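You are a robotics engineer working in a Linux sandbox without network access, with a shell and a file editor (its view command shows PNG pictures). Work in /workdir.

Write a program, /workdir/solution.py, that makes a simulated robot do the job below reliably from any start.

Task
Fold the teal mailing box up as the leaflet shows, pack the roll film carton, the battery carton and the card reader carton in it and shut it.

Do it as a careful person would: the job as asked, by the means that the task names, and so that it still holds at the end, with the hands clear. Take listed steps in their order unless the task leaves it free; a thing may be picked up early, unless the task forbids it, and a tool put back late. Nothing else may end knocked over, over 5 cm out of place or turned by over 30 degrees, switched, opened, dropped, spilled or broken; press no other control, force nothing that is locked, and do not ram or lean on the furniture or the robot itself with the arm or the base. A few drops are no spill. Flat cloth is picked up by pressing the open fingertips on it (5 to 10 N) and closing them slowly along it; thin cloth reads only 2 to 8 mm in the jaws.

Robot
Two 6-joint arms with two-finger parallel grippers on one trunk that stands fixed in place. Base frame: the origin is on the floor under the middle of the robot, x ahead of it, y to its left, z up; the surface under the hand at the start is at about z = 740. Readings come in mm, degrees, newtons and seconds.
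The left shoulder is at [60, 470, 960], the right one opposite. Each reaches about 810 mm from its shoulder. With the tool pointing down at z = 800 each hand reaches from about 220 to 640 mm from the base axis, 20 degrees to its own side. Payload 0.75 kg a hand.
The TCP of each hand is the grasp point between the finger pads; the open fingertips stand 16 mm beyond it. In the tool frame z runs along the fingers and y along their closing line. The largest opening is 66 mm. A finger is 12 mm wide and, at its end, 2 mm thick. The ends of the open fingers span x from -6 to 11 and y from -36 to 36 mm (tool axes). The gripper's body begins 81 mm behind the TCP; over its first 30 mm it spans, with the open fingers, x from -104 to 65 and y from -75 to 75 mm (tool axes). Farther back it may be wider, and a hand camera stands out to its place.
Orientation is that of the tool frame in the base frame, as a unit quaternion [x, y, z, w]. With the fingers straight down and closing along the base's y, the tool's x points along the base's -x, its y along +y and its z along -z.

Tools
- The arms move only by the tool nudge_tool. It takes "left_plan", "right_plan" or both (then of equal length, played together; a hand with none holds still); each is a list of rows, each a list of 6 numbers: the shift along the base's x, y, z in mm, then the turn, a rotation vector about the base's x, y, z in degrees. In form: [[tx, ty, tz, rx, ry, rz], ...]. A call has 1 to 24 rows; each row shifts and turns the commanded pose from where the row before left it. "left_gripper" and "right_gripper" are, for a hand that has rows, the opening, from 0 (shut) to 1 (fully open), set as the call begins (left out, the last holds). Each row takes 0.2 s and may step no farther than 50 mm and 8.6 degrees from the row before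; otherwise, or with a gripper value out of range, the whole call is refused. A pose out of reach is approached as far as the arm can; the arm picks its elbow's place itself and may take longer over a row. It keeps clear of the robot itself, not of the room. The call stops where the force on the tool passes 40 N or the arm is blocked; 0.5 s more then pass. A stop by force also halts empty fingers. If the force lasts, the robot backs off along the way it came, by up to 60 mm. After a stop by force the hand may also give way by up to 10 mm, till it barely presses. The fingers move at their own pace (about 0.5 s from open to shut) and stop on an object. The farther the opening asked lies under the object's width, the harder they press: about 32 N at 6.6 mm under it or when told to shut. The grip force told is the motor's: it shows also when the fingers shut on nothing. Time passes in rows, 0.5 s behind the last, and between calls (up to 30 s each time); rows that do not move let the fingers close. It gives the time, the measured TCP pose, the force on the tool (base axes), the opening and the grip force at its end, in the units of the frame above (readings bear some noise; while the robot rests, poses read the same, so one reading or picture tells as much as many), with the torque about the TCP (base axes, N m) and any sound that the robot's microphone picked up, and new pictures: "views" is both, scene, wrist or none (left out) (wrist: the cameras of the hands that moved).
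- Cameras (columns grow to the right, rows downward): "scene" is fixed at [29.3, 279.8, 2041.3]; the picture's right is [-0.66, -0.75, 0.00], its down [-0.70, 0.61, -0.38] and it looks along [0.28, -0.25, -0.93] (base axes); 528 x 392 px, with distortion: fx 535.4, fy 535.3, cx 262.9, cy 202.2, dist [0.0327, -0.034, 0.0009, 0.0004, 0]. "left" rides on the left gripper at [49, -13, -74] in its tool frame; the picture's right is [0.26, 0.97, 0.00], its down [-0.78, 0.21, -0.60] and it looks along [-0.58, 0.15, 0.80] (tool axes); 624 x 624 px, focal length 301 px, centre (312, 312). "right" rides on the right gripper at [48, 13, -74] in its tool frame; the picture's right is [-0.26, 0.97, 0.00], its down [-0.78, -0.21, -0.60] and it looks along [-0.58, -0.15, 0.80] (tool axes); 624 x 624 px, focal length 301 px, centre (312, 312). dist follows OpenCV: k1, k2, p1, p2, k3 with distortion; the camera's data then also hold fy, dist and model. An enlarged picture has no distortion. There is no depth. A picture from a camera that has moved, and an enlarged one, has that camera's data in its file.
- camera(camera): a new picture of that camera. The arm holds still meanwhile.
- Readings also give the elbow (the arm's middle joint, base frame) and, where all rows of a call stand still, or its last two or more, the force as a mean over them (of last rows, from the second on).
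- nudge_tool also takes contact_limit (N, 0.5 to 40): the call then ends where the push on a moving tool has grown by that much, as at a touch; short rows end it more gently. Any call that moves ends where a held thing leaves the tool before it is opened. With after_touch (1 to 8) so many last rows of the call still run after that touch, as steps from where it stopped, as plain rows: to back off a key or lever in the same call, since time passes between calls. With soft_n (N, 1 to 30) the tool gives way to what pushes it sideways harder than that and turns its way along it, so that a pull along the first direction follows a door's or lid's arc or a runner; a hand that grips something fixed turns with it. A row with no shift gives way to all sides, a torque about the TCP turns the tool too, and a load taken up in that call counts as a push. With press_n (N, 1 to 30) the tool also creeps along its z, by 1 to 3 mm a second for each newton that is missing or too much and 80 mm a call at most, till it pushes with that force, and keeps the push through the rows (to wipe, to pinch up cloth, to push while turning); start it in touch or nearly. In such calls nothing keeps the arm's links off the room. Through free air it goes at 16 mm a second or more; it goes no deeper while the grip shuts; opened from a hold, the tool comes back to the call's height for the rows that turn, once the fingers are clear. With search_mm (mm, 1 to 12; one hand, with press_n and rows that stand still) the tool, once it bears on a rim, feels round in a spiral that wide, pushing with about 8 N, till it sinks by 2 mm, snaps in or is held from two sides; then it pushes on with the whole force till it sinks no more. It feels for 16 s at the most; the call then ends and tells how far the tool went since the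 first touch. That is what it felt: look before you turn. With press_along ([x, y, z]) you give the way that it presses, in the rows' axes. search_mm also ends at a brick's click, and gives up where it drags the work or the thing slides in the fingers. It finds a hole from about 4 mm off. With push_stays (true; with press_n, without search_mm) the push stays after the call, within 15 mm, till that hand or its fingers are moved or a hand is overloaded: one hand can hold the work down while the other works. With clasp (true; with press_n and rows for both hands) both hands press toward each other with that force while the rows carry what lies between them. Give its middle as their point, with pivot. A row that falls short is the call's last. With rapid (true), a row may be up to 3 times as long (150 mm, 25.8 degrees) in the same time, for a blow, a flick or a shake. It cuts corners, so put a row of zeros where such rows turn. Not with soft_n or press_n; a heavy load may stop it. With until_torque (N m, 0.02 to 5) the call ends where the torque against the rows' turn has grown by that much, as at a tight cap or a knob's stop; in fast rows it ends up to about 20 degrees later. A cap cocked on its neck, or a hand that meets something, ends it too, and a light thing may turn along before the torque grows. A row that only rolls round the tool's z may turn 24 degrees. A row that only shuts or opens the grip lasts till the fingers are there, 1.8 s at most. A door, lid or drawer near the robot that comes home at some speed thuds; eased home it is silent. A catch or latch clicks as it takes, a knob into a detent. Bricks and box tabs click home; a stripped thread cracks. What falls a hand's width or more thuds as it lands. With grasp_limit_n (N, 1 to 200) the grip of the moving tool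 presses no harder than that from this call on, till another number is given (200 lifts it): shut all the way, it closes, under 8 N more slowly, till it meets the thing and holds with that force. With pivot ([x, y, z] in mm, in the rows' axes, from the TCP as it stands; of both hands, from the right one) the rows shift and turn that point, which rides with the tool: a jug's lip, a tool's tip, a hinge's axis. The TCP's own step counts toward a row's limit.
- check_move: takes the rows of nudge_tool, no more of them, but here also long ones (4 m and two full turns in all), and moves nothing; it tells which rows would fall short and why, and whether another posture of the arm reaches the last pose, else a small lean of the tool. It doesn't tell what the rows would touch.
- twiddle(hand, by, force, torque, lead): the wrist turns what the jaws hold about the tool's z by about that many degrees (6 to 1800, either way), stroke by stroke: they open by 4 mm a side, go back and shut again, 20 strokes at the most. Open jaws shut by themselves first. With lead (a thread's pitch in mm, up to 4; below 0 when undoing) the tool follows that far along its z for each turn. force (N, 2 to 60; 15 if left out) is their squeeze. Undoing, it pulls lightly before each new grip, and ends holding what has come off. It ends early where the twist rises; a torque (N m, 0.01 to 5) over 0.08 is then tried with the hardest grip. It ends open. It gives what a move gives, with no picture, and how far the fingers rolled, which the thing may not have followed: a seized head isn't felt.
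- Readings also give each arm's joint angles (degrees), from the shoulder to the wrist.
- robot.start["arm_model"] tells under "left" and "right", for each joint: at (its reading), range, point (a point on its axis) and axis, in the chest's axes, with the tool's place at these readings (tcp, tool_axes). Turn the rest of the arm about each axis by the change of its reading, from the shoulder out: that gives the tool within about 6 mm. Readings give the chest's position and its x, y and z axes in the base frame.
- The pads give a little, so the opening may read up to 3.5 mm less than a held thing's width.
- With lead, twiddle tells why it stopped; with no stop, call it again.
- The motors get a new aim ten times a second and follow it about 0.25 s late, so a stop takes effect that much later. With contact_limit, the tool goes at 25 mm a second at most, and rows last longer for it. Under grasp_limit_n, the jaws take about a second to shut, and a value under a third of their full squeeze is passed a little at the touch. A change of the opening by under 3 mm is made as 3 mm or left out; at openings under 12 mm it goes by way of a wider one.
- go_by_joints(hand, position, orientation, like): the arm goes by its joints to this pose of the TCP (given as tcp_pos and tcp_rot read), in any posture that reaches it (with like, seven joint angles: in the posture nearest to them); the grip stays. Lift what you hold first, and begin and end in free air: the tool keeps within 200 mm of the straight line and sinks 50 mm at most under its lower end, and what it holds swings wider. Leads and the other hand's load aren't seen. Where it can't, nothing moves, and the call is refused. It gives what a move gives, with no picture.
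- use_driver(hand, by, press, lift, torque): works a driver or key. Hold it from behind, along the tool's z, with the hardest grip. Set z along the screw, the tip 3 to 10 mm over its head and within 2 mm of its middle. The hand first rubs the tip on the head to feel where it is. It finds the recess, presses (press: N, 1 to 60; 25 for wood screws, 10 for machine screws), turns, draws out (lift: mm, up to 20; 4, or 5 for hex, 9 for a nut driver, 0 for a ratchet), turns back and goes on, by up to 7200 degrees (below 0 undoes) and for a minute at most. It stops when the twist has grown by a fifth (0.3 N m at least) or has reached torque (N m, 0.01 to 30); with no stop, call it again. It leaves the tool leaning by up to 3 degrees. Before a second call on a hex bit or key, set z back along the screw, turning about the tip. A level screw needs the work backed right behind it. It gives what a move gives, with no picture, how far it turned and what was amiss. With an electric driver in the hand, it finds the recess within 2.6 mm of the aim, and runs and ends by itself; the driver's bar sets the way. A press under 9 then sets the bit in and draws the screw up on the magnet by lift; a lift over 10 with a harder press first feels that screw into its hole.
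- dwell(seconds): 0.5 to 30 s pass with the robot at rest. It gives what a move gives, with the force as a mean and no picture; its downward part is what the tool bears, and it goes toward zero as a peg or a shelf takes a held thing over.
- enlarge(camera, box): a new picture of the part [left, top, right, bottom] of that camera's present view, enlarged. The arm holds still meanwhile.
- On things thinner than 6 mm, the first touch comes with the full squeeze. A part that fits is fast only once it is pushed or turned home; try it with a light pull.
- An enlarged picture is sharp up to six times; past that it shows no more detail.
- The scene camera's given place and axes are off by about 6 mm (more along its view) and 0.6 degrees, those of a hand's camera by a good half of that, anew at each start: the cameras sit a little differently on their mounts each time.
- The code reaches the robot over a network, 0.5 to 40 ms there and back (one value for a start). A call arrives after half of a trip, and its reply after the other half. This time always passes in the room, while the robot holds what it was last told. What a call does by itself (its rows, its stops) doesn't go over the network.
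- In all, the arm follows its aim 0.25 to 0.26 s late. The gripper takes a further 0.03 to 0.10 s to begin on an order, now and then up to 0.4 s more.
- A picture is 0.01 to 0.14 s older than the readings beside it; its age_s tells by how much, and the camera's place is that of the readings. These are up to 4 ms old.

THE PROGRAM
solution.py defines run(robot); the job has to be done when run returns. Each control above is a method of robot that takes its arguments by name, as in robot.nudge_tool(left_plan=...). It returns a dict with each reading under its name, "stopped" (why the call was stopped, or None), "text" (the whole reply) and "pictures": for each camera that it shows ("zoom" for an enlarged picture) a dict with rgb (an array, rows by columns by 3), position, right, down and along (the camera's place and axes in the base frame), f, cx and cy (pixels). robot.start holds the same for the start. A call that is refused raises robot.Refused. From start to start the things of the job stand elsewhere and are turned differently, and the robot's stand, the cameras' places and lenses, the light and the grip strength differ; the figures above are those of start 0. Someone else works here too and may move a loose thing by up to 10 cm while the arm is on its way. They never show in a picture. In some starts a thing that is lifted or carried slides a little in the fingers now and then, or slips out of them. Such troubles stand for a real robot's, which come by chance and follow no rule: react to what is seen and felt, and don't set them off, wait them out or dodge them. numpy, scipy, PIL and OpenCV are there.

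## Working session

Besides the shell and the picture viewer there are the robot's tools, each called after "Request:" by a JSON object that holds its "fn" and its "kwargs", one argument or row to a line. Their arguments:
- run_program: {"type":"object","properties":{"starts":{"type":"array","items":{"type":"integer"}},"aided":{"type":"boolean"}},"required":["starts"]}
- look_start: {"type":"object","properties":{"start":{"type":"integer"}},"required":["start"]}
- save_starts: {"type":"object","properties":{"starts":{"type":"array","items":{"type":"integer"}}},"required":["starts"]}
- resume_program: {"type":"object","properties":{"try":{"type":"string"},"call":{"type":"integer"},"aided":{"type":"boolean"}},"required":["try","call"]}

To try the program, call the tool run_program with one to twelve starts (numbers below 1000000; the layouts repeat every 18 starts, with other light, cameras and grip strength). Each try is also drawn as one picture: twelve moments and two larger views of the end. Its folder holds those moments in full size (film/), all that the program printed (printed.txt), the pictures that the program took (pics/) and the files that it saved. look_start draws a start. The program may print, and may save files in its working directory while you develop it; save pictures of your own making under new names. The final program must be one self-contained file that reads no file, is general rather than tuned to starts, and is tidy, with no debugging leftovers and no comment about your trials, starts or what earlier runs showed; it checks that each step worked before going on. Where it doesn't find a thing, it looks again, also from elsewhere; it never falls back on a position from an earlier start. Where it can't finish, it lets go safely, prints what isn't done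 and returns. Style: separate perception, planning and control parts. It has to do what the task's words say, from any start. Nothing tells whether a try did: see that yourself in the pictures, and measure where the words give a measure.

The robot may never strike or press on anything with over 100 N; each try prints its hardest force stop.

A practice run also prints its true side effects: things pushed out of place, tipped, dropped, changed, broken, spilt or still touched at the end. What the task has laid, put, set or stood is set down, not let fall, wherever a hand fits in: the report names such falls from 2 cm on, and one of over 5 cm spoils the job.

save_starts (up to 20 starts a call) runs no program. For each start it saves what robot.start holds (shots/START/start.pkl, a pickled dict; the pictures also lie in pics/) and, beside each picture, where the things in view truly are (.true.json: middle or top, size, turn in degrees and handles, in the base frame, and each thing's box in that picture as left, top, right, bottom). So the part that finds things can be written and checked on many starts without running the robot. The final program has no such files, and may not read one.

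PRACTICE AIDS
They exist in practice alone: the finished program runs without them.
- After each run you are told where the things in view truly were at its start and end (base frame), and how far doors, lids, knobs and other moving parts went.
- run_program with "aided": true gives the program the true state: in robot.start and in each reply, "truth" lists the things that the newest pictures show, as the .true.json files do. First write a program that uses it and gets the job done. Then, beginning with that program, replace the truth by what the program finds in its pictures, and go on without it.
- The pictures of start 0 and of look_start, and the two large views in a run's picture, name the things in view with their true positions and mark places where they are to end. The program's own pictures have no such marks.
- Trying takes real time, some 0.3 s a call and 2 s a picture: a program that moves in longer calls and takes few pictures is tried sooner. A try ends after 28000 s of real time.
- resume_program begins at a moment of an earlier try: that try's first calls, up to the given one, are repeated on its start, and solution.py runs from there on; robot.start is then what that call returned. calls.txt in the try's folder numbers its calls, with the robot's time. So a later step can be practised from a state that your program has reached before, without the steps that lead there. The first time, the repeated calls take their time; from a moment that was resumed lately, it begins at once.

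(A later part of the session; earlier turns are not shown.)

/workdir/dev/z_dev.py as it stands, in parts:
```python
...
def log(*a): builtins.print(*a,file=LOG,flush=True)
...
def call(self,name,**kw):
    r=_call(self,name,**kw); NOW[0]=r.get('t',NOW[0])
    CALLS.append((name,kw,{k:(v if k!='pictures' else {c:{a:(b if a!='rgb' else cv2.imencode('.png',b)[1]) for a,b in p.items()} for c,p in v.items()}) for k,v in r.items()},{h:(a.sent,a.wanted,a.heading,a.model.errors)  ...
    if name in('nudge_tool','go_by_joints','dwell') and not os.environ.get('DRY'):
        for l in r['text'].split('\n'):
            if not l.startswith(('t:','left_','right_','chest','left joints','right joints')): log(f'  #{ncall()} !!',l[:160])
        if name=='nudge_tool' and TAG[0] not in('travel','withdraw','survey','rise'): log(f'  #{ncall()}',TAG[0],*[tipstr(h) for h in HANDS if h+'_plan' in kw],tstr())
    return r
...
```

```bash
cd /workdir; for s in 1 3 5 10 15; do echo "=== $s"; grep -E "scoop|side wall|PRINT|calib" runs/052_start$s/log.txt | cut -c1-150 | head -42; done
```

```text
=== 1
  calib 13 [361.8 107.6 739.4] -12.4 T 360 111 -12 
== #32 t=93 real=138 folding the right side wall 1
  #39 scoop L[91 -6 34] e[-12 -1 -5] F[9 -6 -5] o55.9 T 316 156 4 sideR=5
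  #41 scoop L[100 -6 38] e[-4 -1 -2] F[16 -7 -5] o56.7 T 316 155 4 sideR=38
== #61 t=164 real=239 folding the left side wall 1
  #68 scoop R[-88 -50 39] e[15 -9 -0] F[-1 -0 -6] o55.9 T 383 160 7 sideR=68
  #70 scoop R[-87 -48 40] e[16 -8 1] F[-2 -3 -5] o55.9 T 385 160 8 sideR=68
  #72 scoop R[-88 -49 39] e[15 -8 -0] F[-0 0 -6] o55.9 T 385 160 8 sideR=68
  #74 scoop R[-87 -49 40] e[16 -8 1] F[-2 -1 -6] o55.9 T 386 160 9 sideR=68
PRINT While folding the left side wall: the finger doesn't get under the card
== #93 t=236 real=344 folding the left side wall 2
  #100 scoop R[-105 -44 30] e[-2 -3 -10] F[-10 -1 -6] o57.2 T 391 161 9 sideL=23 sideR=68
  #102 scoop R[-99 -44 35] e[5 -3 -4] F[-4 3 -8] o56.7 T 392 161 10 sideL=35 sideR=68
== #131 t=338 real=498 standing the left side wall 1
== #174 t=456 real=682 standing the right side wall 1
  #192 scoop R[4 -141 58] e[-1 2 -2] F[0 -3 -6] o56.4 T 319 174 2 front=18 inner=9 earBL=73 earFL=72 sideL=68 earBR=73 earFR=74 sideR=70 top=10
  #205 scoop R[-7 -138 57] e[-2 4 -4] F[-8 -15 -1] o56.2 T 319 174 2 front=23 inner=7 earBL=73 earFL=72 sideL=68 earBR=73 earFR=74 sideR=70 top=8
PRINT While creasing the inner wall: a move was cut short: stopped in row 9 (right hand): the force on the tool passed its limit at 40 N (the readings
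== #406 t=964 real=1378 standing the left side wall 2
== #540 t=1260 real=1821 standing the left side wall 3
PRINT Not done: creasing the inner wall, locking the inner wall, folding the right wing, folding the left wing, folding the lid flap, squaring the rig
end real s 2268 t 1545.5 {'folding the right side wall': 1, 'folding the left side wall': 2, 'folding the left front ear': 2, 'folding the left back e
=== 3
  calib 12 [429.5 -23.3 738.9] 10.1 T 429 -24 10 
== #36 t=102 real=143 folding the right side wall 1
  #42 scoop L[103 -3 40] e[-0 2 0] F[15 -5 -6] o57.1 T 309 156 7 sideR=35
  #44 scoop L[96 -5 37] e[-7 -0 -3] F[11 -6 -5] o56.6 T 309 156 7 sideR=45
== #59 t=163 real=226 folding the left side wall 1
  #65 scoop R[-90 -47 41] e[14 -6 2] F[-1 -3 -6] o56.2 T 387 156 9 sideR=69
  #67 scoop R[-89 -46 42] e[14 -5 3] F[-2 -2 -4] o56.2 T 388 156 9 sideR=68
  #69 scoop R[-90 -46 40] e[13 -6 1] F[-0 -0 -5] o56.2 T 389 157 10 sideR=68
  #71 scoop R[-90 -46 40] e[13 -6 1] F[-1 -1 -6] o56.2 T 390 157 10 sideR=68
PRINT While folding the left side wall: the finger doesn't get under the card
== #84 t=226 real=311 folding the left side wall 2
  #90 scoop R[-90 -47 40] e[14 -6 1] F[-0 0 -6] o55.7 T 392 153 10 sideR=68
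  #92 scoop R[-90 -46 41] e[13 -5 2] F[-1 -2 -6] o55.7 T 393 154 10 sideR=68
  #94 scoop R[-90 -47 40] e[13 -6 1] F[-2 -2 -6] o55.7 T 394 154 11 sideR=68
  #96 scoop R[-90 -47 41] e[14 -7 2] F[-1 -1 -4] o55.7 T 395 154 11 sideR=68
PRINT While folding the left side wall: the finger doesn't get under the card
== #112 t=292 real=404 folding the left side wall 3
  #118 scoop R[-105 -43 32] e[-2 -3 -7] F[-9 -2 -7] o56.9 T 391 156 10 sideL=26 sideR=68
  #120 scoop R[-99 -44 34] e[4 -3 -5] F[-5 -1 -9] o56.4 T 392 156 10 sideL=35 sideR=68
  #122 scoop R[-97 -45 33] e[6 -5 -6] F[-5 -1 -8] o56.4 T 393 156 11 sideL=36 sideR=68
  #124 scoop R[-97 -45 34] e[7 -5 -5] F[-4 -2 -6] o56.4 T 394 156 11 sideL=36 sideR=68
PRINT While folding the left side wall: the finger doesn't get under the card
== #140 t=359 real=499 folding the left side wall 4
  #146 scoop R[-97 -46 33] e[6 -6 -6] F[-5 -0 -8] o55.9 T 390 156 10 sideL=40 sideR=68
  #148 scoop R[-96 -46 34] e[7 -6 -5] F[-4 -1 -9] o55.9 T 391 156 10 sideL=39 sideR=68
  #150 scoop R[-97 -46 35] e[7 -6 -5] F[-4 -1 -8] o55.9 T 392 156 11 sideL=38 sideR=68
  #152 scoop R[-96 -45 36] e[7 -5 -3] F[-3 -1 -8] o55.9 T 393 156 11 sideL=37 sideR=68
PRINT While folding the left side wall: the finger doesn't get under the card
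== #168 t=426 real=605 folding the left side wall 5
== #201 t=512 real=723 standing the left side wall 1
  #249 scoop R[2 -155 9] e[-4 -12 -51] F[1 4 -1] o56.4 T 323 168 1 earBL=74 earFL=72 sideL=71 earBR=70 earFR=73 sideR=65
PRINT While raising the front wall: a move was cut short: stopped in row 8 (left hand): the force on the tool passed its limit at 43 N (the readings a
  #270 scoop R[5 -141 58] e[-1 2 -2] F[0 -7 -5] o56.2 T 314 173 0 front=16 inner=11 earBL=74 earFL=72 sideL=71 earBR=70 earFR=73 sideR=65 top=12
== #390 t=961 real=1370 standing the right side wall 1
== #466 t=1122 real=1598 standing the left side wall 2
== #696 t=1601 real=2322 standing the left side wall 3
PRINT Not done: locking the inner wall, folding the right wing, folding the left wing, folding the lid flap, squaring the right back ear, squaring the
end real s 2359 t 1630.3 {'folding the right side wall': 1, 'folding the left side wall': 5, 'folding the left front ear': 3, 'folding the left back e
=== 5
  calib 13 [355.8  81.3 739.2] -2.0 T 352 77 -2 
== #28 t=82 real=125 folding the right side wall 1
  #34 scoop L[102 21 39] e[-2 1 -1] F[15 -4 -4] o57.2 T 311 149 6 sideR=35
  #36 scoop L[96 20 35] e[-7 -0 -5] F[11 -7 -6] o56.6 T 311 149 6 sideR=43
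== #54 t=144 real=218 folding the left side wall 1
  #60 scoop R[-89 -48 39] e[14 -8 -1] F[-2 -1 -4] o56.0 T 386 151 8 sideR=69
  #62 scoop R[-89 -47 39] e[14 -6 0] F[-2 -1 -5] o56.0 T 387 151 9 sideR=68
  #64 scoop R[-88 -48 38] e[15 -8 -1] F[-2 -1 -6] o56.0 T 388 152 10 sideR=68
  #66 scoop R[-88 -48 38] e[15 -8 -1] F[-1 -1 -6] o56.0 T 389 152 10 sideR=68
PRINT While folding the left side wall: the finger doesn't get under the card
== #70 t=183 real=274 folding the left side wall 2
  #76 scoop R[-90 -50 39] e[14 -9 -0] F[-0 -0 -6] o56.0 T 389 152 10 sideL=4 sideR=68
  #78 scoop R[-102 -45 29] e[1 -4 -10] F[-7 0 -8] o57.6 T 391 153 11 sideL=26 sideR=68
== #104 t=274 real=409 standing the left side wall 1
== #151 t=393 real=585 standing the right side wall 1
  #167 scoop R[2 -141 59] e[-4 2 -2] F[-2 -6 -5] o56.6 T 315 168 1 front=16 inner=11 earBL=73 earFL=72 sideL=69 earBR=76 earFR=73 sideR=70 top=12
PRINT While folding the lid flap: a move was cut short: stopped in row 2 (left hand): the force on the tool passed its limit at 42 N (the readings are
PRINT The box is folded, packed and shut.
end real s 1708 t 1131.4 {'folding the right side wall': 1, 'folding the left side wall': 2, 'folding the left front ear': 1, 'folding the left back e
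=== 10
  calib 13 [400.8 138.8 738.6] 28.3 T 398 139 28 
== #44 t=116 real=160 folding the right side wall 1
  #50 scoop L[90 -5 32] e[-13 -0 -6] F[8 -7 -5] o56.2 T 308 156 10 
  #52 scoop L[91 -6 32] e[-12 -1 -6] F[8 -6 -6] o56.2 T 306 157 10 
  #54 scoop L[90 -6 32] e[-13 -1 -6] F[8 -7 -5] o56.2 T 305 157 11 
  #56 scoop L[89 -6 32] e[-14 -2 -6] F[6 -5 -5] o56.2 T 304 158 12 
PRINT While folding the right side wall: the finger doesn't get under the card
== #74 t=186 real=248 folding the right side wall 2
  #80 scoop L[91 -6 34] e[-13 -1 -5] F[8 -6 -6] o55.7 T 302 155 9 sideR=5
  #82 scoop L[98 -6 39] e[-5 -2 -0] F[15 -8 -6] o56.6 T 302 155 9 sideR=39
== #101 t=252 real=340 folding the left side wall 1
  #107 scoop R[-90 -48 40] e[14 -8 1] F[-1 -3 -6] o55.7 T 384 156 10 sideR=68
  #109 scoop R[-89 -49 40] e[14 -8 1] F[-2 -3 -7] o55.7 T 385 156 11 sideR=68
  #111 scoop R[-90 -48 39] e[13 -8 0] F[-2 -2 -6] o55.7 T 386 156 11 sideR=68
  #113 scoop R[-89 -49 40] e[14 -8 1] F[-2 -2 -6] o55.7 T 387 156 12 sideR=68
PRINT While folding the left side wall: the finger doesn't get under the card
== #128 t=319 real=432 folding the left side wall 2
  #134 scoop R[-90 -49 39] e[14 -8 -0] F[-2 -1 -5] o55.7 T 389 155 10 sideR=68
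  #136 scoop R[-89 -48 40] e[14 -8 1] F[-2 -2 -6] o55.7 T 390 155 10 sideR=68
  #138 scoop R[-89 -48 41] e[15 -8 2] F[-2 -1 -5] o55.7 T 391 155 11 sideR=68
  #140 scoop R[-90 -49 40] e[14 -8 1] F[-2 -2 -5] o55.7 T 392 155 11 sideR=68
PRINT While folding the left side wall: the finger doesn't get under the card
== #158 t=388 real=535 folding the left side wall 3
  #164 scoop R[-89 -49 40] e[14 -9 1] F[-3 -2 -6] o55.7 T 390 156 10 sideR=68
  #166 scoop R[-89 -50 40] e[15 -9 1] F[-2 -2 -6] o55.7 T 391 156 10 sideR=68
  #168 scoop R[-89 -49 40] e[15 -9 1] F[-3 -3 -6] o55.7 T 392 157 11 sideR=68
  #170 scoop R[-89 -50 40] e[14 -9 1] F[-2 -2 -5] o55.7 T 393 157 11 sideR=68
PRINT While folding the left side wall: the finger doesn't get under the card
== #188 t=459 real=652 folding the left side wall 4
  #194 scoop R[-89 -49 40] e[14 -9 1] F[-2 -0 -6] o55.7 T 389 156 10 sideR=68
  #196 scoop R[-89 -49 40] e[14 -8 1] F[-2 -3 -6] o55.7 T 390 157 11 sideR=68
  #198 scoop R[-89 -49 40] e[15 -9 1] F[-2 -2 -6] o55.7 T 391 157 11 sideR=68
  #200 scoop R[-89 -49 40] e[15 -8 1] F[-2 0 -6] o55.7 T 392 157 12 sideR=68
PRINT While folding the left side wall: the finger doesn't get under the card
== #218 t=528 real=739 folding the left side wall 5
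  #224 scoop R[-105 -45 33] e[-1 -5 -7] F[-9 -2 -7] o57.1 T 390 155 10 sideL=28 sideR=68
  #226 scoop R[-99 -47 34] e[4 -6 -6] F[-1 4 -8] o56.6 T 391 155 10 sideL=35 sideR=68
  #228 scoop R[-97 -48 33] e[6 -7 -6] F[-5 -2 -8] o56.4 T 392 155 11 sideL=36 sideR=68
  #230 scoop R[-96 -48 33] e[7 -7 -6] F[-5 -2 -8] o56.4 T 393 155 11 sideL=36 sideR=68
PRINT While folding the left side wall: the finger doesn't get under the card
PRINT Not done: folding the left side wall, folding the left front ear, folding the left back ear, standing the left side wall, folding the right fron
end real s 793 t 569.9 {'folding the right side wall': 2, 'folding the left side wall': 5}
=== 15
  calib 13 [340.  165.1 738.1] -179.3 T 346 163 -180 
PRINT While sliding the box: a move was cut short: a pose was out of reach
== #125 t=292 real=428 folding the right side wall 1
  #131 scoop L[91 -6 37] e[-12 -1 -2] F[5 -5 -3] o55.6 T 318 153 10 sideR=9
  #133 scoop L[98 -6 37] e[-6 -1 -2] F[13 -6 -5] o56.5 T 318 153 10 sideR=42
== #153 t=360 real=529 folding the left side wall 1
  #159 scoop R[-88 -48 38] e[15 -7 -2] F[-0 -0 -6] o56.1 T 393 154 9 sideR=68
  #161 scoop R[-88 -48 39] e[15 -8 -0] F[-2 -0 -6] o56.1 T 394 155 9 sideR=68
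  #163 scoop R[-88 -48 38] e[15 -8 -1] F[-1 1 -6] o56.1 T 395 155 10 sideR=68
  #165 scoop R[-88 -48 37] e[15 -7 -2] F[-0 -0 -6] o56.1 T 395 155 10 sideR=68
PRINT While folding the left side wall: the finger doesn't get under the card
== #178 t=422 real=633 folding the left side wall 2
  #184 scoop R[-106 -43 27] e[-3 -3 -12] F[-10 -1 -8] o57.3 T 399 152 9 sideL=20 sideR=68
  #186 scoop R[-103 -44 31] e[0 -3 -8] F[-8 0 -7] o57.1 T 400 152 10 sideL=28 sideR=68
== #213 t=514 real=763 standing the left side wall 1
== #258 t=631 real=943 standing the right side wall 1
  #274 scoop R[3 -138 60] e[-3 5 -0] F[-0 1 -6] o56.1 T 327 167 2 earBL=72 earFL=72 sideL=69 earBR=74 earFR=75 sideR=70
  #293 scoop R[5 -140 58] e[-0 3 -2] F[1 -1 -5] o55.9 T 323 168 1 earBL=72 earFL=72 sideL=69 earBR=74 earFR=75 sideR=70
  #303 scoop R[2 -136 61] e[-3 7 1] F[1 -1 -6] o55.9 T 323 168 1 earBL=72 earFL=72 sideL=69 earBR=74 earFR=75 sideR=70
  #313 scoop R[7 -142 58] e[2 1 -2] F[-0 -7 -5] o56.7 T 323 169 1 front=15 inner=12 earBL=72 earFL=72 sideL=69 earBR=74 earFR=75 sideR=70 top=13
  #323 scoop R[7 -156 8] e[1 -13 -52] F[2 3 1] o56.3 T 324 168 1 earBL=72 earFL=72 sideL=69 earBR=74 earFR=75 sideR=70
PRINT While raising the front wall: a move was cut short: stopped in row 8 (left hand): the force on the tool passed its limit at 43 N (the readings a
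PRINT Not done: raising the front wall, creasing the inner wall, locking the inner wall, folding the right wing, folding the left wing, folding the li
end real s 1196 t 801.4 {'folding the right side wall': 1, 'folding the left side wall': 2, 'folding the left front ear': 1, 'folding the left back ea
```

```bash
cd /workdir; awk '/== .*raising the front wall 1/{p=1} p' runs/052_start1/log.txt | grep -v "drag" | sed 's/earBL=7. earFL=7. sideL=6. earBR=7. earFR=7. sideR=7.//' | cut -c1-190 | head -75
```

```text
== #186 t=485 real=722 raising the front wall 1
  worth 16.0
  #190 press L[0 20 4] e[0 -0 1] F[4 -2 35] o0.0 T 319 173 2 
  #192 scoop R[4 -141 58] e[-1 2 -2] F[0 -3 -6] o56.4 T 319 174 2 front=18 inner=9  top=10
  #193 fold R[7 -128 54] e[2 -3 -5] F[-6 -19 4] o56.7 T 319 174 2 front=22 inner=13  top=14
  #194 ease R[10 -163 57] e[4 -0 1] F[6 12 -3] o55.9 T 319 174 2 front=5 
  #198 fit 0.92 as 0.02 box [320.6 170.4] 1.4 top=9 sideL=69 earFL=71 earBL=74 sideR=70 earFR=74 earBR=74 | T 319 174 2 
== #198 t=513 real=763 raising the front wall 2
  worth 5.8
  #202 press L[-2 20 4] e[-2 0 1] F[3 -3 27] o0.0 T 319 174 2 front=5 
  #205 scoop R[-7 -138 57] e[-2 4 -4] F[-8 -15 -1] o56.2 T 319 174 2 front=23 inner=7  top=8
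  #206 fold R[-5 -120 58] e[1 -2 -5] F[-10 -21 3] o56.7 T 319 174 2 front=27 inner=14  top=15
  #207 ease R[-3 -162 57] e[2 1 1] F[10 12 -3] o55.9 T 319 174 2 front=8 
  #211 fit 0.93 as 0.02 box [320.7 170.6] 1.4 front=4 top=11 inner=-2 sideL=69 earFL=71 earBL=74 sideR=70 earFR=74 earBR=74 | T 319 174 2 
== #211 t=546 real=806 sliding the box 0 (array([310., 110.]), -8)
  #224 fit 0.92 as 0.01 box [313.5 112.9] -7.8 front=2 top=10 inner=-3 sideL=68 earFL=71 earBL=74 sideR=70 earFR=73 earBR=74 | T 312 116 -8 
== #224 t=577 real=846 creasing the inner wall 1
  worth 12.5
  #228 press L[-3 102 4] e[-3 2 1] F[-0 2 31] o0.0 T 312 116 -8 earBL=73 earFL=72 sideL=68 earBR=73 earFR=74 sideR=69
  #230 press R[2 -185 8] e[-0 3 3] F[-5 -23 4] o0.0 T 312 116 -8 front=4 earBL=73 earFL=72 earBR=73 earFR=74
  #231 !! stops so far: 1, the hardest at 40 N
  #231 !! stopped in row 9 (right hand): the force on the tool passed its limit at 40 N (the readings are from after the stop); the commanded pose is now the measured one
  #231 fold R[4 -176 24] e[3 -41 -18] F[3 8 -1] o0.0 T 316 123 -7 front=5 inner=5 earBL=73 earFL=72 sideL=68 earBR=73 earFR=74
PRINT While creasing the inner wall: a move was cut short: stopped in row 9 (right hand): the force on the tool passed its limit at 40 N (the readings are from after the stop); the commanded
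  #232 !! stops so far: 1, the hardest at 40 N
  #233 !! stops so far: 1, the hardest at 40 N
  #234 !! stops so far: 1, the hardest at 40 N
  #235 !! stops so far: 1, the hardest at 40 N
  #236 fit 0.92 as 0.01 box [317.1 120.1] -7.4 front=2 top=11 sideL=68 earFL=71 earBL=73 sideR=70 earFR=73 earBR=74 | T 316 123 -7 
== #236 t=603 real=886 sliding the box 0 (array([310., 110.]), -8)
  #237 !! stops so far: 1, the hardest at 40 N
  #238 !! stops so far: 1, the hardest at 40 N
  #239 !! stops so far: 1, the hardest at 40 N
  #240 !! stops so far: 1, the hardest at 40 N
  #242 !! stops so far: 1, the hardest at 40 N
  #243 !! stops so far: 1, the hardest at 40 N
  #244 !! stops so far: 1, the hardest at 40 N
  #245 !! stops so far: 1, the hardest at 40 N
  #246 !! stops so far: 1, the hardest at 40 N
  #247 fit 0.90 as 0.01 box [311.6 109.9] -8.3 front=2 top=11 sideL=68 earFL=71 earBL=73 sideR=69 earFR=73 earBR=74 | T 310 113 -8 
== #247 t=631 real=924 creasing the inner wall 2
  worth 12.2
  #248 !! stops so far: 1, the hardest at 40 N
  #249 !! stops so far: 1, the hardest at 40 N
  #251 !! stops so far: 1, the hardest at 40 N
  #251 press L[1 31 4] e[-1 0 0] F[2 -2 36] o0.0 T 310 113 -8 front=6 earBL=73 earFL=72 sideL=68 earBR=73 earFR=74 sideR=69
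  #252 !! stops so far: 1, the hardest at 40 N
  #253 !! stops so far: 1, the hardest at 40 N
  #253 press R[-1 -185 9] e[-0 4 4] F[-4 -22 4] o0.0 T 310 113 -8 inner=12 earBL=73 earFL=72 sideL=68 earBR=73 earFR=74 sideR=69 top=5
  #254 !! stops so far: 1, the hardest at 40 N
  #254 fold R[-2 -135 35] e[-1 -2 -6] F[-3 -14 7] o0.0 T 311 114 -8 inner=94 earBL=73 earFL=72 sideL=68 earBR=73 earFR=74 sideR=69 top=7
  #255 !! stops so far: 1, the hardest at 40 N
  #255 ease R[-2 -190 34] e[-1 0 -0] F[3 10 -4] o0.0 T 311 114 -8 front=7 inner=46 earBL=73 earFL=72 sideL=68 earBR=73 earFR=74 sideR=69
  #256 !! stops so far: 1, the hardest at 40 N
  #257 !! stops so far: 1, the hardest at 40 N
  #258 !! stops so far: 1, the hardest at 40 N
  #259 fit 0.90 as 0.01 box [312.9 109.6] -8.1 front=5 top=11 inner=35 sideL=68 earFL=71 earBL=73 sideR=70 earFR=73 earBR=74 | T 312 113 -8 
== #259 t=661 real=966 locking the inner wall 1
  worth 8.1
  #260 !! stops so far: 1, the hardest at 40 N
  #261 !! stops so far: 1, the hardest at 40 N
  #263 !! stops so far: 1, the hardest at 40 N
  #263 press L[-14 34 5] e[-1 -1 1] F[5 -4 29] o0.0 T 312 113 -8 front=7 earBL=73 earFL=72 sideL=68 earBR=73 earFR=74 sideR=69
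  #264 !! stops so far: 1, the hardest at 40 N
  #265 !! stops so far: 1, the hardest at 40 N
  #265 tip R[33 -66 50] e[0 -3 -7] F[-6 -13 2] o64.2 T 312 113 -8 front=6 inner=46 earBL=73 earFL=72 sideL=68 earBR=73 earFR=74 sideR=69
  #266 !! stops so far: 1, the hardest at 40 N
  #267 !! stops so far: 1, the hardest at 40 N
  #268 !! stops so far: 1, the hardest at 40 N
  #268 grip+press+ease L[-55 81 51] e[1 -1 2] F[3 -1 3] o26.0 T 312 113 -8 front=6 inner=46 earBL=73 earFL=72 sideL=68 earBR=73 earFR=74 sideR=69
  #269 !! stops so far: 1, the hardest at 40 N
  #269 grip+press+ease L[-55 81 50] e[1 -1 1] F[3 -1 4] o2.1 T 323 127 1 front=6 inner=46 earBL=83 earFL=72 sideL=70 earBR=73 earFR=74 sideR=69
  #270 !! stops so far: 1, the hardest at 40 N
  #270 grip+press+ease L[-42 82 40] e[1 -0 2] F[7 -6 -1] o1.8 T 320 126 2/2 front=5 inner=46 earBL=83 earFL=72 sideL=89 earBR=73 earFR=74 sideR=69
  #271 !! stops so far: 1, the hardest at 40 N
```

```bash
cd /workdir; awk '/== .*raising the front wall 1/{p=1} p' runs/052_start3/log.txt | grep -v "drag" | cut -c1-230 | sed -n '1,72p'
```

```text
== #244 t=621 real=875 raising the front wall 1
  worth 16.0
  #247 press L[-3 22 4] e[-3 2 1] F[1 -0 35] o0.0 T 323 168 1 earBL=74 earFL=72 sideL=71 earBR=70 earFR=73 sideR=65
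  #249 !! stops so far: 1, the hardest at 43 N
  #249 !! stopped in row 8 (left hand): the force on the tool passed its limit at 43 N (the readings are from after the stop); the commanded pose is now the measured one
  #249 scoop R[2 -155 9] e[-4 -12 -51] F[1 4 -1] o56.4 T 323 168 1 earBL=74 earFL=72 sideL=71 earBR=70 earFR=73 sideR=65
PRINT While raising the front wall: a move was cut short: stopped in row 8 (left hand): the force on the tool passed its limit at 43 N (the readings are from after the stop); the commanded pose is now the measured one
  #250 !! stops so far: 1, the hardest at 43 N
  #251 !! stops so far: 1, the hardest at 43 N
  #252 !! stops so far: 1, the hardest at 43 N
  #253 !! stops so far: 1, the hardest at 43 N
  #254 fit 0.89 as 0.02 box [323.2 169.2] 1.3 front=-5 inner=2 sideL=73 earFL=73 earBL=74 sideR=66 earFR=74 earBR=71 | T 323 169 1 earBL=74 earBR=70
== #254 t=644 real=909 sliding the box 0 (array([315., 172.]), 0)
  #255 !! stops so far: 1, the hardest at 43 N
  #256 !! stops so far: 1, the hardest at 43 N
  #257 !! stops so far: 1, the hardest at 43 N
  #259 !! stops so far: 1, the hardest at 43 N
  #260 !! stops so far: 1, the hardest at 43 N
  #261 !! stops so far: 1, the hardest at 43 N
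  #262 !! stops so far: 1, the hardest at 43 N
  #263 !! stops so far: 1, the hardest at 43 N
  #264 !! stops so far: 1, the hardest at 43 N
  #265 fit 0.88 as 0.02 box [314.3 173.5] 0.3 front=-5 top=2 inner=2 sideL=73 earFL=73 earBL=74 sideR=66 earFR=73 earBR=71 | T 314 173 0 earBL=74 earBR=70
== #265 t=670 real=940 raising the front wall 2
  worth 16.0
  #266 !! stops so far: 1, the hardest at 43 N
  #268 !! stops so far: 1, the hardest at 43 N
  #268 press L[0 19 4] e[-0 -1 1] F[2 -2 29] o0.0 T 314 173 0 earBL=74 earFL=72 sideL=71 earBR=70 earFR=73 sideR=65
  #269 !! stops so far: 1, the hardest at 43 N
  #270 !! stops so far: 1, the hardest at 43 N
  #270 scoop R[5 -141 58] e[-1 2 -2] F[0 -7 -5] o56.2 T 314 173 0 front=16 inner=11 earBL=74 earFL=72 sideL=71 earBR=70 earFR=73 sideR=65 top=12
  #271 !! stops so far: 1, the hardest at 43 N
  #271 fold R[4 -119 56] e[-2 -2 -6] F[-6 -17 1] o55.9 T 314 173 0 front=15 inner=18 earBL=74 earFL=72 sideL=71 earBR=70 earFR=73 sideR=65 top=31
  #272 !! stops so far: 1, the hardest at 43 N
  #272 ease R[6 -161 59] e[1 2 2] F[5 12 -3] o55.4 T 314 173 0 front=2 inner=6 earBL=74 earFL=72 sideL=71 earBR=70 earFR=73 sideR=65 top=12
  #273 !! stops so far: 1, the hardest at 43 N
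  #274 !! stops so far: 1, the hardest at 43 N
  #275 fit 0.90 as 0.02 box [314.  173.4] 0.2 top=14 inner=5 sideL=74 earFL=73 earBL=74 sideR=65 earFR=74 earBR=71 | T 314 173 0 earBL=74 earBR=70
== #275 t=694 real=975 sliding the box 0 (array([310., 110.]), -8)
  #276 !! stops so far: 1, the hardest at 43 N
  #277 !! stops so far: 1, the hardest at 43 N
  #278 !! stops so far: 1, the hardest at 43 N
  #280 !! stops so far: 1, the hardest at 43 N
  #281 !! stops so far: 1, the hardest at 43 N
  #282 !! stops so far: 1, the hardest at 43 N
  #283 !! stops so far: 1, the hardest at 43 N
  #284 fit 0.87 as 0.01 box [311.3 112.2] -7.7 top=14 inner=5 sideL=74 earFL=73 earBL=74 sideR=65 earFR=73 earBR=70 | T 311 112 -8 earBL=74 earBR=69
== #284 t=718 real=1005 creasing the inner wall 1
  worth 11.3
  #285 !! stops so far: 1, the hardest at 43 N
  #287 !! stops so far: 1, the hardest at 43 N
  #287 press L[-2 31 4] e[-2 1 0] F[1 1 26] o0.0 T 311 112 -8 earBL=74 earFL=72 sideL=71 earBR=69 earFR=72 sideR=65 top=12
  #288 !! stops so far: 1, the hardest at 43 N
  #289 !! stops so far: 1, the hardest at 43 N
  #289 press R[-1 -184 11] e[0 4 6] F[-3 -17 0] o0.0 T 311 112 -8 inner=8 earBL=74 earFL=72 sideL=71 earBR=69 earFR=72 sideR=65 top=14
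  #290 !! stops so far: 1, the hardest at 43 N
  #290 fold R[-3 -135 33] e[-2 -2 -8] F[-2 -10 5] o0.0 T 312 112 -8 inner=78 earBL=74 earFL=72 sideL=71 earBR=69 earFR=72 sideR=65 top=25
  #291 !! stops so far: 1, the hardest at 43 N
  #291 ease R[-1 -189 36] e[-0 2 2] F[4 11 -4] o0.0 T 312 112 -8 front=3 inner=38 earBL=74 earFL=72 sideL=71 earBR=69 earFR=72 sideR=65 top=13
  #292 !! stops so far: 1, the hardest at 43 N
  #293 !! stops so far: 1, the hardest at 43 N
  #294 fit 0.87 as 0.01 box [313.  112.1] -7.6 top=14 inner=40 sideL=74 earFL=73 earBL=74 sideR=65 earFR=73 earBR=70 | T 313 112 -8 earBL=74 earBR=69
== #294 t=743 real=1041 locking the inner wall 1
  worth 8.0
  #295 !! stops so far: 1, the hardest at 43 N
  #297 !! stops so far: 1, the hardest at 43 N
  #297 press L[-2 26 5] e[-2 1 0] F[-1 3 28] o0.0 T 313 112 -8 front=3 inner=38 earBL=74 earFL=72 sideL=71 earBR=69 earFR=72 sideR=65 top=13
  #298 !! stops so far: 1, the hardest at 43 N
  #299 !! stops so far: 1, the hardest at 43 N
  #299 tip R[30 -66 50] e[-2 -3 -6] F[-4 -10 2] o64.3 T 313 111 -8 inner=38 earBL=74 earFL=72 sideL=71 earBR=69 earFR=72 sideR=65 top=11
  #300 !! stops so far: 1, the hardest at 43 N
  #301 !! stops so far: 1, the hardest at 43 N
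```

```bash
cd /workdir; sed -i "s/if not l.startswith(('t:','left_'/if not l.startswith(('stops so far','t:','left_'/" dev/z_dev.py
cat > lg.sh <<'E'
#!/bin/bash
# lg.sh RUN 'start pattern' nlines
awk -v pat="$2" '$0 ~ pat {p=1} p' runs/$1/log.txt | grep -v -e "stops so far" -e " drag " | sed -e 's/(the readings.*//' -e 's/ real=[0-9]*//' | cut -c1-${4:-200} | head -${3:-40}
E
chmod +x lg.sh; ./lg.sh 052_start3 '== .*locking the inner wall 1' 58
```

```text
== #294 t=743 locking the inner wall 1
  worth 8.0
  #297 press L[-2 26 5] e[-2 1 0] F[-1 3 28] o0.0 T 313 112 -8 front=3 inner=38 earBL=74 earFL=72 sideL=71 earBR=69 earFR=72 sideR=65 top=13
  #299 tip R[30 -66 50] e[-2 -3 -6] F[-4 -10 2] o64.3 T 313 111 -8 inner=38 earBL=74 earFL=72 sideL=71 earBR=69 earFR=72 sideR=65 top=11
  #302 grip+press+ease L[-51 81 48] e[1 -1 1] F[2 -0 4] o25.9 T 314 111 -8 inner=38 earBL=74 earFL=72 sideL=71 earBR=69 earFR=72 sideR=65 top=11
  #303 grip+press+ease L[-52 81 46] e[-0 -0 -0] F[-0 -0 5] o2.4 T 314 111 -8 inner=38 earBL=74 earFL=72 sideL=71 earBR=69 earFR=72 sideR=65 top=11
  #304 grip+press+ease L[-43 81 37] e[0 -0 -1] F[7 -5 -6] o1.9 T 310 112 -8/1 inner=38 earBL=74 earFL=72 sideL=88 earBR=69 earFR=72 sideR=65 top=11
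  #305 grip+press+ease L[-43 81 38] e[-0 -0 -1] F[5 -5 -6] o25.9 T 309 112 -8 inner=38 earBL=74 earFL=72 sideL=72 earBR=69 earFR=72 sideR=65 top=11
  #308 grip+press+ease L[60 85 51] e[0 1 0] F[2 -1 3] o25.9 T 309 112 -8 inner=38 earBL=74 earFL=72 earBR=69 earFR=72 sideR=65 top=11
  #309 grip+press+ease L[61 84 51] e[2 -1 0] F[2 -1 4] o1.9 T 304 135 -19 inner=38 earBL=74 earFL=72 earBR=82 earFR=72 sideR=67 top=11
  #310 grip+press+ease L[43 86 36] e[-1 2 -2] F[-2 0 -7] o1.9 T 304 132 -19/1 inner=38 earBL=74 earFL=72 earBR=81 earFR=72 sideR=91 top=12
  #311 grip+press+ease L[44 85 38] e[0 1 0] F[-1 1 -7] o25.9 T 304 132 -19 inner=38 earBL=74 earFL=72 earBR=72 earFR=72 sideR=72 top=12
  #314 press L[1 96 5] e[1 0 1] F[-1 -2 26] o0.0 T 304 131 -19 inner=38 earBL=74 earFL=72 sideL=72 earBR=70 earFR=72 sideR=69 top=12
  #315 roll_front R[30 -60 40] e[-2 -5 -9] F[-6 -15 1] o64.3 T 304 131 -19 inner=38 earBL=74 earFL=72 sideL=72 earBR=70 earFR=72 sideR=69 top=12
  #316 roll_front R[30 -60 25] e[-2 -6 -11] F[-5 -13 3] o64.3 T 304 131 -19 inner=38 earBL=74 earFL=72 sideL=72 earBR=70 earFR=72 sideR=69 top=12
  #317 roll_front R[31 -61 15] e[-1 -6 -10] F[-5 -15 1] o54.2 T 304 131 -19 inner=38 earBL=74 earFL=72 sideL=72 earBR=70 earFR=72 sideR=69 top=12
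  #318 roll_front R[32 -61 11] e[-1 -5 -7] F[-6 -15 3] o42.2 T 304 131 -19 inner=38 earBL=74 earFL=72 sideL=72 earBR=70 earFR=72 sideR=69 top=12
  #319 roll_front R[32 -62 18] e[0 -1 -0] F[-6 -16 2] o29.3 T 304 131 -19 inner=38 earBL=74 earFL=72 sideL=72 earBR=70 earFR=72 sideR=69 top=12
  #320 pinch R[33 -67 20] e[1 1 0] F[-6 -15 0] o1.9 T 304 132 -19/1 back=2 inner=38 earBL=74 earFL=72 sideL=72 earBR=70 earFR=77 sideR=69 top=12
  #322 lean_on R[31 -69 17] e[-1 -2 -3] F[1 1 6] o2.2 T 303 130 -19 front=3 inner=38 earBL=74 earFL=72 sideL=72 earBR=70 earFR=77 sideR=68 top=12
  #324 press L[-69 -64 53] e[-3 4 -7] F[2 -3 6] o0.0 T 303 130 -19 front=3 inner=38 earBL=74 earFL=72 sideL=72 earBR=70 earFR=77 sideR=69 top=12
  #325 lean_on L[-68 -64 52] e[-2 4 -8] F[2 2 9] o0.0 T 303 130 -19 front=3 inner=38 earBL=74 earFL=73 sideL=73 earBR=70 earFR=77 sideR=69 top=12
  #326 lean_on L[-66 -63 50] e[0 5 -10] F[5 -0 11] o0.0 T 303 130 -19 front=3 inner=38 earBL=74 earFL=73 sideL=75 earBR=70 earFR=77 sideR=69 top=12
  #327 lean_on L[-64 -62 49] e[2 6 -11] F[9 -6 15] o0.0 T 303 130 -19 front=3 inner=37 earBL=74 earFL=75 sideL=76 earBR=70 earFR=77 sideR=69 top=12
  #328 lean_on R[29 -69 15] e[-3 -2 -5] F[4 9 5] o2.6 T 303 130 -19 front=3 inner=37 earBL=74 earFL=75 sideL=77 earBR=70 earFR=76 sideR=72 top=12
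  #329 lean_on R[26 -72 6] e[-6 -5 -13] F[-2 -1 7] o3.6 T 303 130 -19 front=4 inner=37 earBL=74 earFL=76 sideL=77 earBR=70 earFR=70 sideR=86 top=12
  #330 lean_on R[26 -73 5] e[-7 -5 -15] F[0 4 14] o3.8 T 303 130 -19 front=4 inner=37 earBL=74 earFL=76 sideL=77 earBR=70 earFR=69 sideR=89 top=12
  #331 lean_on R[25 -72 5] e[-7 -4 -14] F[0 4 -2] o4.1 T 302 131 -19/1 front=4 inner=37 earBL=74 earFL=76 sideL=78 earBR=70 earFR=70 sideR=88 top=12
  #332 lean_on R[26 -63 22] e[-6 5 3] F[4 16 -5] o18.2 T 284 147 -9/7 front=7 inner=38 earBL=74 earFL=75 sideL=88 earBR=70 earFR=51 sideR=65 top=13
  #334 ease R[32 -67 17] e[-1 1 1] F[5 16 -5] o39.8 T 284 146 -10 front=3 inner=38 earBL=74 earFL=73 sideL=77 earBR=70 earFR=56 sideR=65 top=13
  #335 ease R[33 -65 74] e[0 -1 -0] F[-0 -2 -5] o49.9 T 284 146 -10 front=3 inner=38 earBL=74 earFL=73 sideL=77 earBR=70 earFR=56 sideR=65 top=13
  #338 astray 0.71
  #338 fit 0.10 as 0.71 box [302.5 131.8] -3.6 front=90 top=86 inner=94 sideL=89 earFL=90 sideR=65 earFR=90 earBR=73 | T 285 146 -10 earBL=74 earBR=70
  #338 astray 0.71
  #340 fit 0.40 as 0.07 box [294.2 145. ] -7.5 front=88 top=85 inner=95 sideL=89 earFL=91 earBL=64 sideR=78 earFR=88 earBR=68 | T 285 146 -10 earBL=74 earBR=70
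  #342 fit 0.91 as 0.00 box [284.9 146.7] -9.7 top=12 inner=38 sideL=74 earFL=90 earBL=74 sideR=65 earFR=55 earBR=71 | T 285 146 -10 earBL=74 earFL=73 sideL=76 earBR=70
== #342 t=827 sliding the box 0 (array([315., 172.]), 0)
  #351 fit 0.88 as 0.02 box [313.7 170.5] -2.1 top=12 inner=39 sideL=75 earBL=74 sideR=65 earFR=57 earBR=70 | T 314 170 -2 earBL=74 earBR=69
== #351 t=852 folding the right front ear 2
  worth -7.1
  worth 7.7
  #354 press L[-0 45 4] e[-0 0 1] F[3 -3 23] o0.0 T 314 170 -2 earBL=74 earFL=72 sideL=72 earBR=69 earFR=57 sideR=65 top=12
  #357 fold R[66 -34 28] e[-2 0 0] F[-9 -18 3] o0.0 T 314 170 -2 inner=37 earBL=74 earFL=72 sideL=72 earBR=69 earFR=145 sideR=63 top=12
  #358 ease R[65 -102 35] e[-0 1 1] F[7 13 -5] o0.0 T 314 170 -2 inner=37 earBL=74 earFL=72 sideL=72 earBR=69 earFR=77 sideR=63 top=12
  #361 fit 0.88 as 0.02 box [314.2 170.1] -2.1 top=12 inner=39 sideL=74 earBL=74 sideR=64 earFR=72 earBR=70 | T 315 169 -2 earBL=74 earBR=69
== #361 t=884 sliding the box 0 (array([395., 155.]), 7)
  #371 fit 0.89 as 0.02 box [391.9 157.5] 6.8 top=12 inner=39 sideL=71 earFL=68 earBL=75 sideR=64 earFR=77 earBR=70 | T 392 157 7 earBL=74
== #371 t=908 folding the left front ear 2
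  worth -0.2
  worth 13.6
  #374 press L[-2 46 4] e[-2 1 1] F[0 2 26] o0.0 T 392 157 7 earBL=74 earFL=72 sideL=71 earBR=69 earFR=76 sideR=63 top=12
  #376 fold R[-60 -35 27] e[1 -0 1] F[-7 -15 3] o0.0 T 392 157 7 inner=37 earBL=74 earFL=144 sideL=66 earBR=69 earFR=76 sideR=63 top=12
  #377 ease R[-57 -98 32] e[-0 2 1] F[7 11 -5] o0.0 T 392 157 7 inner=37 earBL=74 earFL=77 sideL=66 earBR=69 earFR=76 sideR=63 top=12
  #380 fit 0.87 as 0.02 box [392.3 157.1] 6.8 top=12 inner=39 sideL=67 earFL=72 earBL=75 sideR=64 earFR=77 earBR=70 | T 392 156 7 earBL=74
== #380 t=936 sliding the box 0 (array([315., 172.]), 0)
  #390 fit 0.86 as 0.02 box [321.8 170.8] 0.7 top=12 inner=39 sideL=67 earFL=72 earBL=74 sideR=64 earFR=77 earBR=70 | T 322 170 0 earBL=74 earBR=69
== #390 t=961 standing the right side wall 1
  worth 13.1
```

```bash
cd /workdir; ./lg.sh 052_start5 '== .*locking the inner wall 1' 36; grep "==" runs/052_start1/log.txt | tail -25 | cut -c1-80
```

```text
== #194 t=496 locking the inner wall 1
  worth 7.3
  #197 press L[-13 37 4] e[0 2 0] F[1 -0 29] o0.0 T 310 109 -8 front=3 earBL=73 earFL=72 sideL=69 earBR=75 earFR=73 sideR=70 top=20
  #199 tip R[30 -67 53] e[-2 -5 -4] F[-4 -9 2] o64.0 T 310 109 -8 inner=28 earBL=73 earFL=72 sideL=69 earBR=75 earFR=73 sideR=70 top=19
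  #202 grip+press+ease L[-55 81 50] e[1 -1 0] F[1 -2 4] o26.0 T 311 109 -8 inner=28 earBL=73 earFL=72 sideL=69 earBR=75 earFR=73 sideR=70 top=19
  #203 grip+press+ease L[-54 81 49] e[2 -1 -0] F[2 -1 7] o2.6 T 314 110 -6 inner=28 earBL=75 earFL=72 sideL=69 earBR=75 earFR=73 sideR=70 top=19
  #204 grip+press+ease L[-41 82 38] e[2 -0 0] F[6 -6 -6] o2.0 T 309 110 -7/2 inner=28 earBL=74 earFL=72 sideL=90 earBR=75 earFR=73 sideR=70 top=19
  #205 grip+press+ease L[-42 83 38] e[1 1 0] F[6 -6 -4] o26.0 T 307 111 -7 inner=28 earBL=73 earFL=72 sideL=70 earBR=75 earFR=73 sideR=70 top=19
  #209 grip+press+ease L[57 79 49] e[2 -1 0] F[2 -2 4] o26.0 T 307 111 -7 inner=28 earBL=73 earFL=72 earBR=75 earFR=73 sideR=70 top=19
  #210 grip+press+ease L[57 79 48] e[2 -1 -1] F[2 -1 4] o2.4 T 306 113 -9 inner=28 earBL=73 earFL=72 earBR=77 earFR=73 sideR=71 top=19
  #211 grip+press+ease L[44 81 37] e[1 1 -1] F[-2 -0 -6] o2.0 T 310 112 -9/1 inner=28 earBL=73 earFL=72 earBR=77 earFR=73 sideR=91 top=19
  #212 grip+press+ease L[45 80 39] e[2 0 1] F[0 -0 -6] o26.0 T 310 112 -9 inner=28 earBL=73 earFL=72 earBR=76 earFR=73 sideR=70 top=19
  #216 press L[2 100 3] e[2 0 0] F[-1 2 28] o0.0 T 310 112 -9 inner=28 earBL=73 earFL=72 earBR=76 earFR=73 sideR=70 top=19
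  #217 roll_front R[30 -61 43] e[-3 -5 -6] F[-5 -14 2] o64.0 T 310 112 -9 inner=28 earBL=73 earFL=72 earBR=76 earFR=73 sideR=70 top=19
  #218 roll_front R[30 -61 28] e[-2 -6 -7] F[-5 -12 2] o64.0 T 310 112 -9 inner=28 earBL=73 earFL=72 earBR=76 earFR=73 sideR=70 top=19
  #219 roll_front R[31 -62 18] e[-1 -7 -7] F[-5 -14 2] o54.0 T 310 112 -9 inner=28 earBL=73 earFL=72 earBR=76 earFR=73 sideR=70 top=19
  #220 roll_front R[32 -63 14] e[-1 -6 -4] F[-7 -15 2] o42.0 T 310 112 -9 inner=28 earBL=73 earFL=72 earBR=76 earFR=73 sideR=70 top=19
  #221 roll_front R[32 -63 20] e[-0 -1 2] F[-7 -16 3] o29.2 T 310 112 -9 inner=28 earBL=73 earFL=72 earBR=76 earFR=78 sideR=66 top=19
  #222 pinch R[32 -68 23] e[0 -1 3] F[-6 -17 2] o1.2 T 310 112 -9/1 inner=28 earBL=73 earFL=72 earBR=76 earFR=86 sideR=64 top=19
  #224 lean_on R[31 -70 18] e[-2 -3 -1] F[0 2 5] o1.2 T 310 112 -9 inner=28 earBL=73 earFL=72 earBR=76 earFR=85 sideR=66 top=19
  #227 press L[-68 -63 51] e[-2 5 -9] F[1 -0 3] o0.0 T 310 112 -9 inner=28 earBL=73 earFL=72 sideL=69 earBR=76 earFR=84 sideR=69 top=19
  #228 lean_on L[-70 -59 44] e[-4 9 -16] F[1 -0 3] o0.0 T 310 112 -9 inner=28 earBL=73 earFL=72 sideL=69 earBR=76 earFR=84 sideR=69 top=19
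  #229 lean_on L[-72 -56 39] e[-6 12 -21] F[0 -1 3] o0.0 T 310 112 -9 inner=28 earBL=73 earFL=72 sideL=69 earBR=76 earFR=84 sideR=69 top=19
  #230 lean_on L[-75 -53 33] e[-9 15 -27] F[1 -2 4] o0.0 T 310 112 -9 inner=28 earBL=73 earFL=72 sideL=69 earBR=76 earFR=84 sideR=69 top=19
  #231 lean_on R[29 -73 13] e[-3 -5 -6] F[1 5 6] o1.2 T 310 112 -9 inner=28 earBL=73 earFL=72 sideL=69 earBR=76 earFR=83 sideR=72 top=19
  #232 lean_on R[27 -77 4] e[-5 -9 -16] F[-4 -14 7] o0.8 T 313 106 -11 inner=28 earBL=73 earFL=72 sideL=69 earBR=76 earFR=85 sideR=81 top=19
  #233 lean_on R[27 -77 4] e[-5 -10 -15] F[1 2 17] o0.8 T 313 106 -11 inner=28 earBL=73 earFL=72 sideL=69 earBR=76 earFR=85 sideR=81 top=19
  #234 lean_on R[27 -76 4] e[-5 -9 -15] F[-1 -3 -4] o0.8 T 313 106 -11 inner=28 earBL=73 earFL=72 sideL=69 earBR=76 earFR=86 sideR=81 top=19
  #235 lean_on R[30 -68 20] e[-2 -1 0] F[4 9 -8] o19.8 T 313 106 -11 inner=28 earBL=73 earFL=72 sideL=69 earBR=75 earFR=84 sideR=64 top=19
  #237 ease R[31 -69 17] e[-1 -1 1] F[6 17 -5] o39.8 T 313 107 -11 inner=28 earBL=73 earFL=72 sideL=69 earBR=75 earFR=73 sideR=64 top=19
  #238 ease R[31 -66 75] e[-1 -1 0] F[0 -2 -6] o49.8 T 313 107 -11 inner=28 earBL=73 earFL=72 sideL=69 earBR=75 earFR=73 sideR=64 top=19
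  #241 fit 0.91 as 0.03 box [316.9 110.5] -10.3 top=35 inner=13 sideL=70 earFL=73 earBL=73 sideR=64 earFR=74 earBR=76 | T 313 107 -11 earBL=73
== #241 t=586 locking the inner wall 2
  worth 8.1
  #244 press L[-13 35 4] e[1 -0 0] F[3 -2 22] o0.0 T 313 107 -11 earBL=73 earFL=72 sideL=69 earBR=75 earFR=73 sideR=64 top=19
  #246 tip R[32 -61 66] e[-0 2 9] F[-4 -9 9] o64.8 T 313 107 -11 front=81 inner=49 earBL=73 earFL=105 sideL=69 earBR=75 earFR=108 sideR=66 top=35
== #198 t=513 real=763 raising the front wall 2
== #211 t=546 real=806 sliding the box 0 (array([310., 110.]), -8)
== #224 t=577 real=846 creasing the inner wall 1
== #236 t=603 real=886 sliding the box 0 (array([310., 110.]), -8)
== #247 t=631 real=924 creasing the inner wall 2
== #259 t=661 real=966 locking the inner wall 1
== #306 t=742 real=1073 sliding the box 0 (array([310., 110.]), -8)
== #317 t=772 real=1111 sliding the box 0 (array([310., 110.]), -8)
== #330 t=802 real=1147 creasing the inner wall 3
== #342 t=832 real=1191 locking the inner wall 2
== #393 t=930 real=1335 sliding the box 0 (array([395., 155.]), 7)
== #406 t=964 real=1378 standing the left side wall 2
== #417 t=990 real=1419 sliding the box 0 (array([310., 110.]), -8)
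== #430 t=1021 real=1464 sliding the box 0 (array([310., 110.]), -8)
== #441 t=1049 real=1502 creasing the inner wall 4
== #453 t=1079 real=1547 locking the inner wall 3
== #502 t=1161 real=1688 sliding the box 0 (array([395., 155.]), 7)
== #515 t=1198 real=1730 sliding the box 0 (array([395., 155.]), 7)
== #528 t=1226 real=1767 folding the left front ear 2
== #540 t=1260 real=1821 standing the left side wall 3
== #551 t=1293 real=1863 sliding the box 0 (array([310., 110.]), -8)
== #565 t=1324 real=1901 locking the inner wall 4
== #612 t=1405 real=2040 sliding the box 0 (array([310., 110.]), -8)
== #623 t=1433 real=2082 creasing the inner wall 5
== #635 t=1464 real=2134 locking the inner wall 5
```

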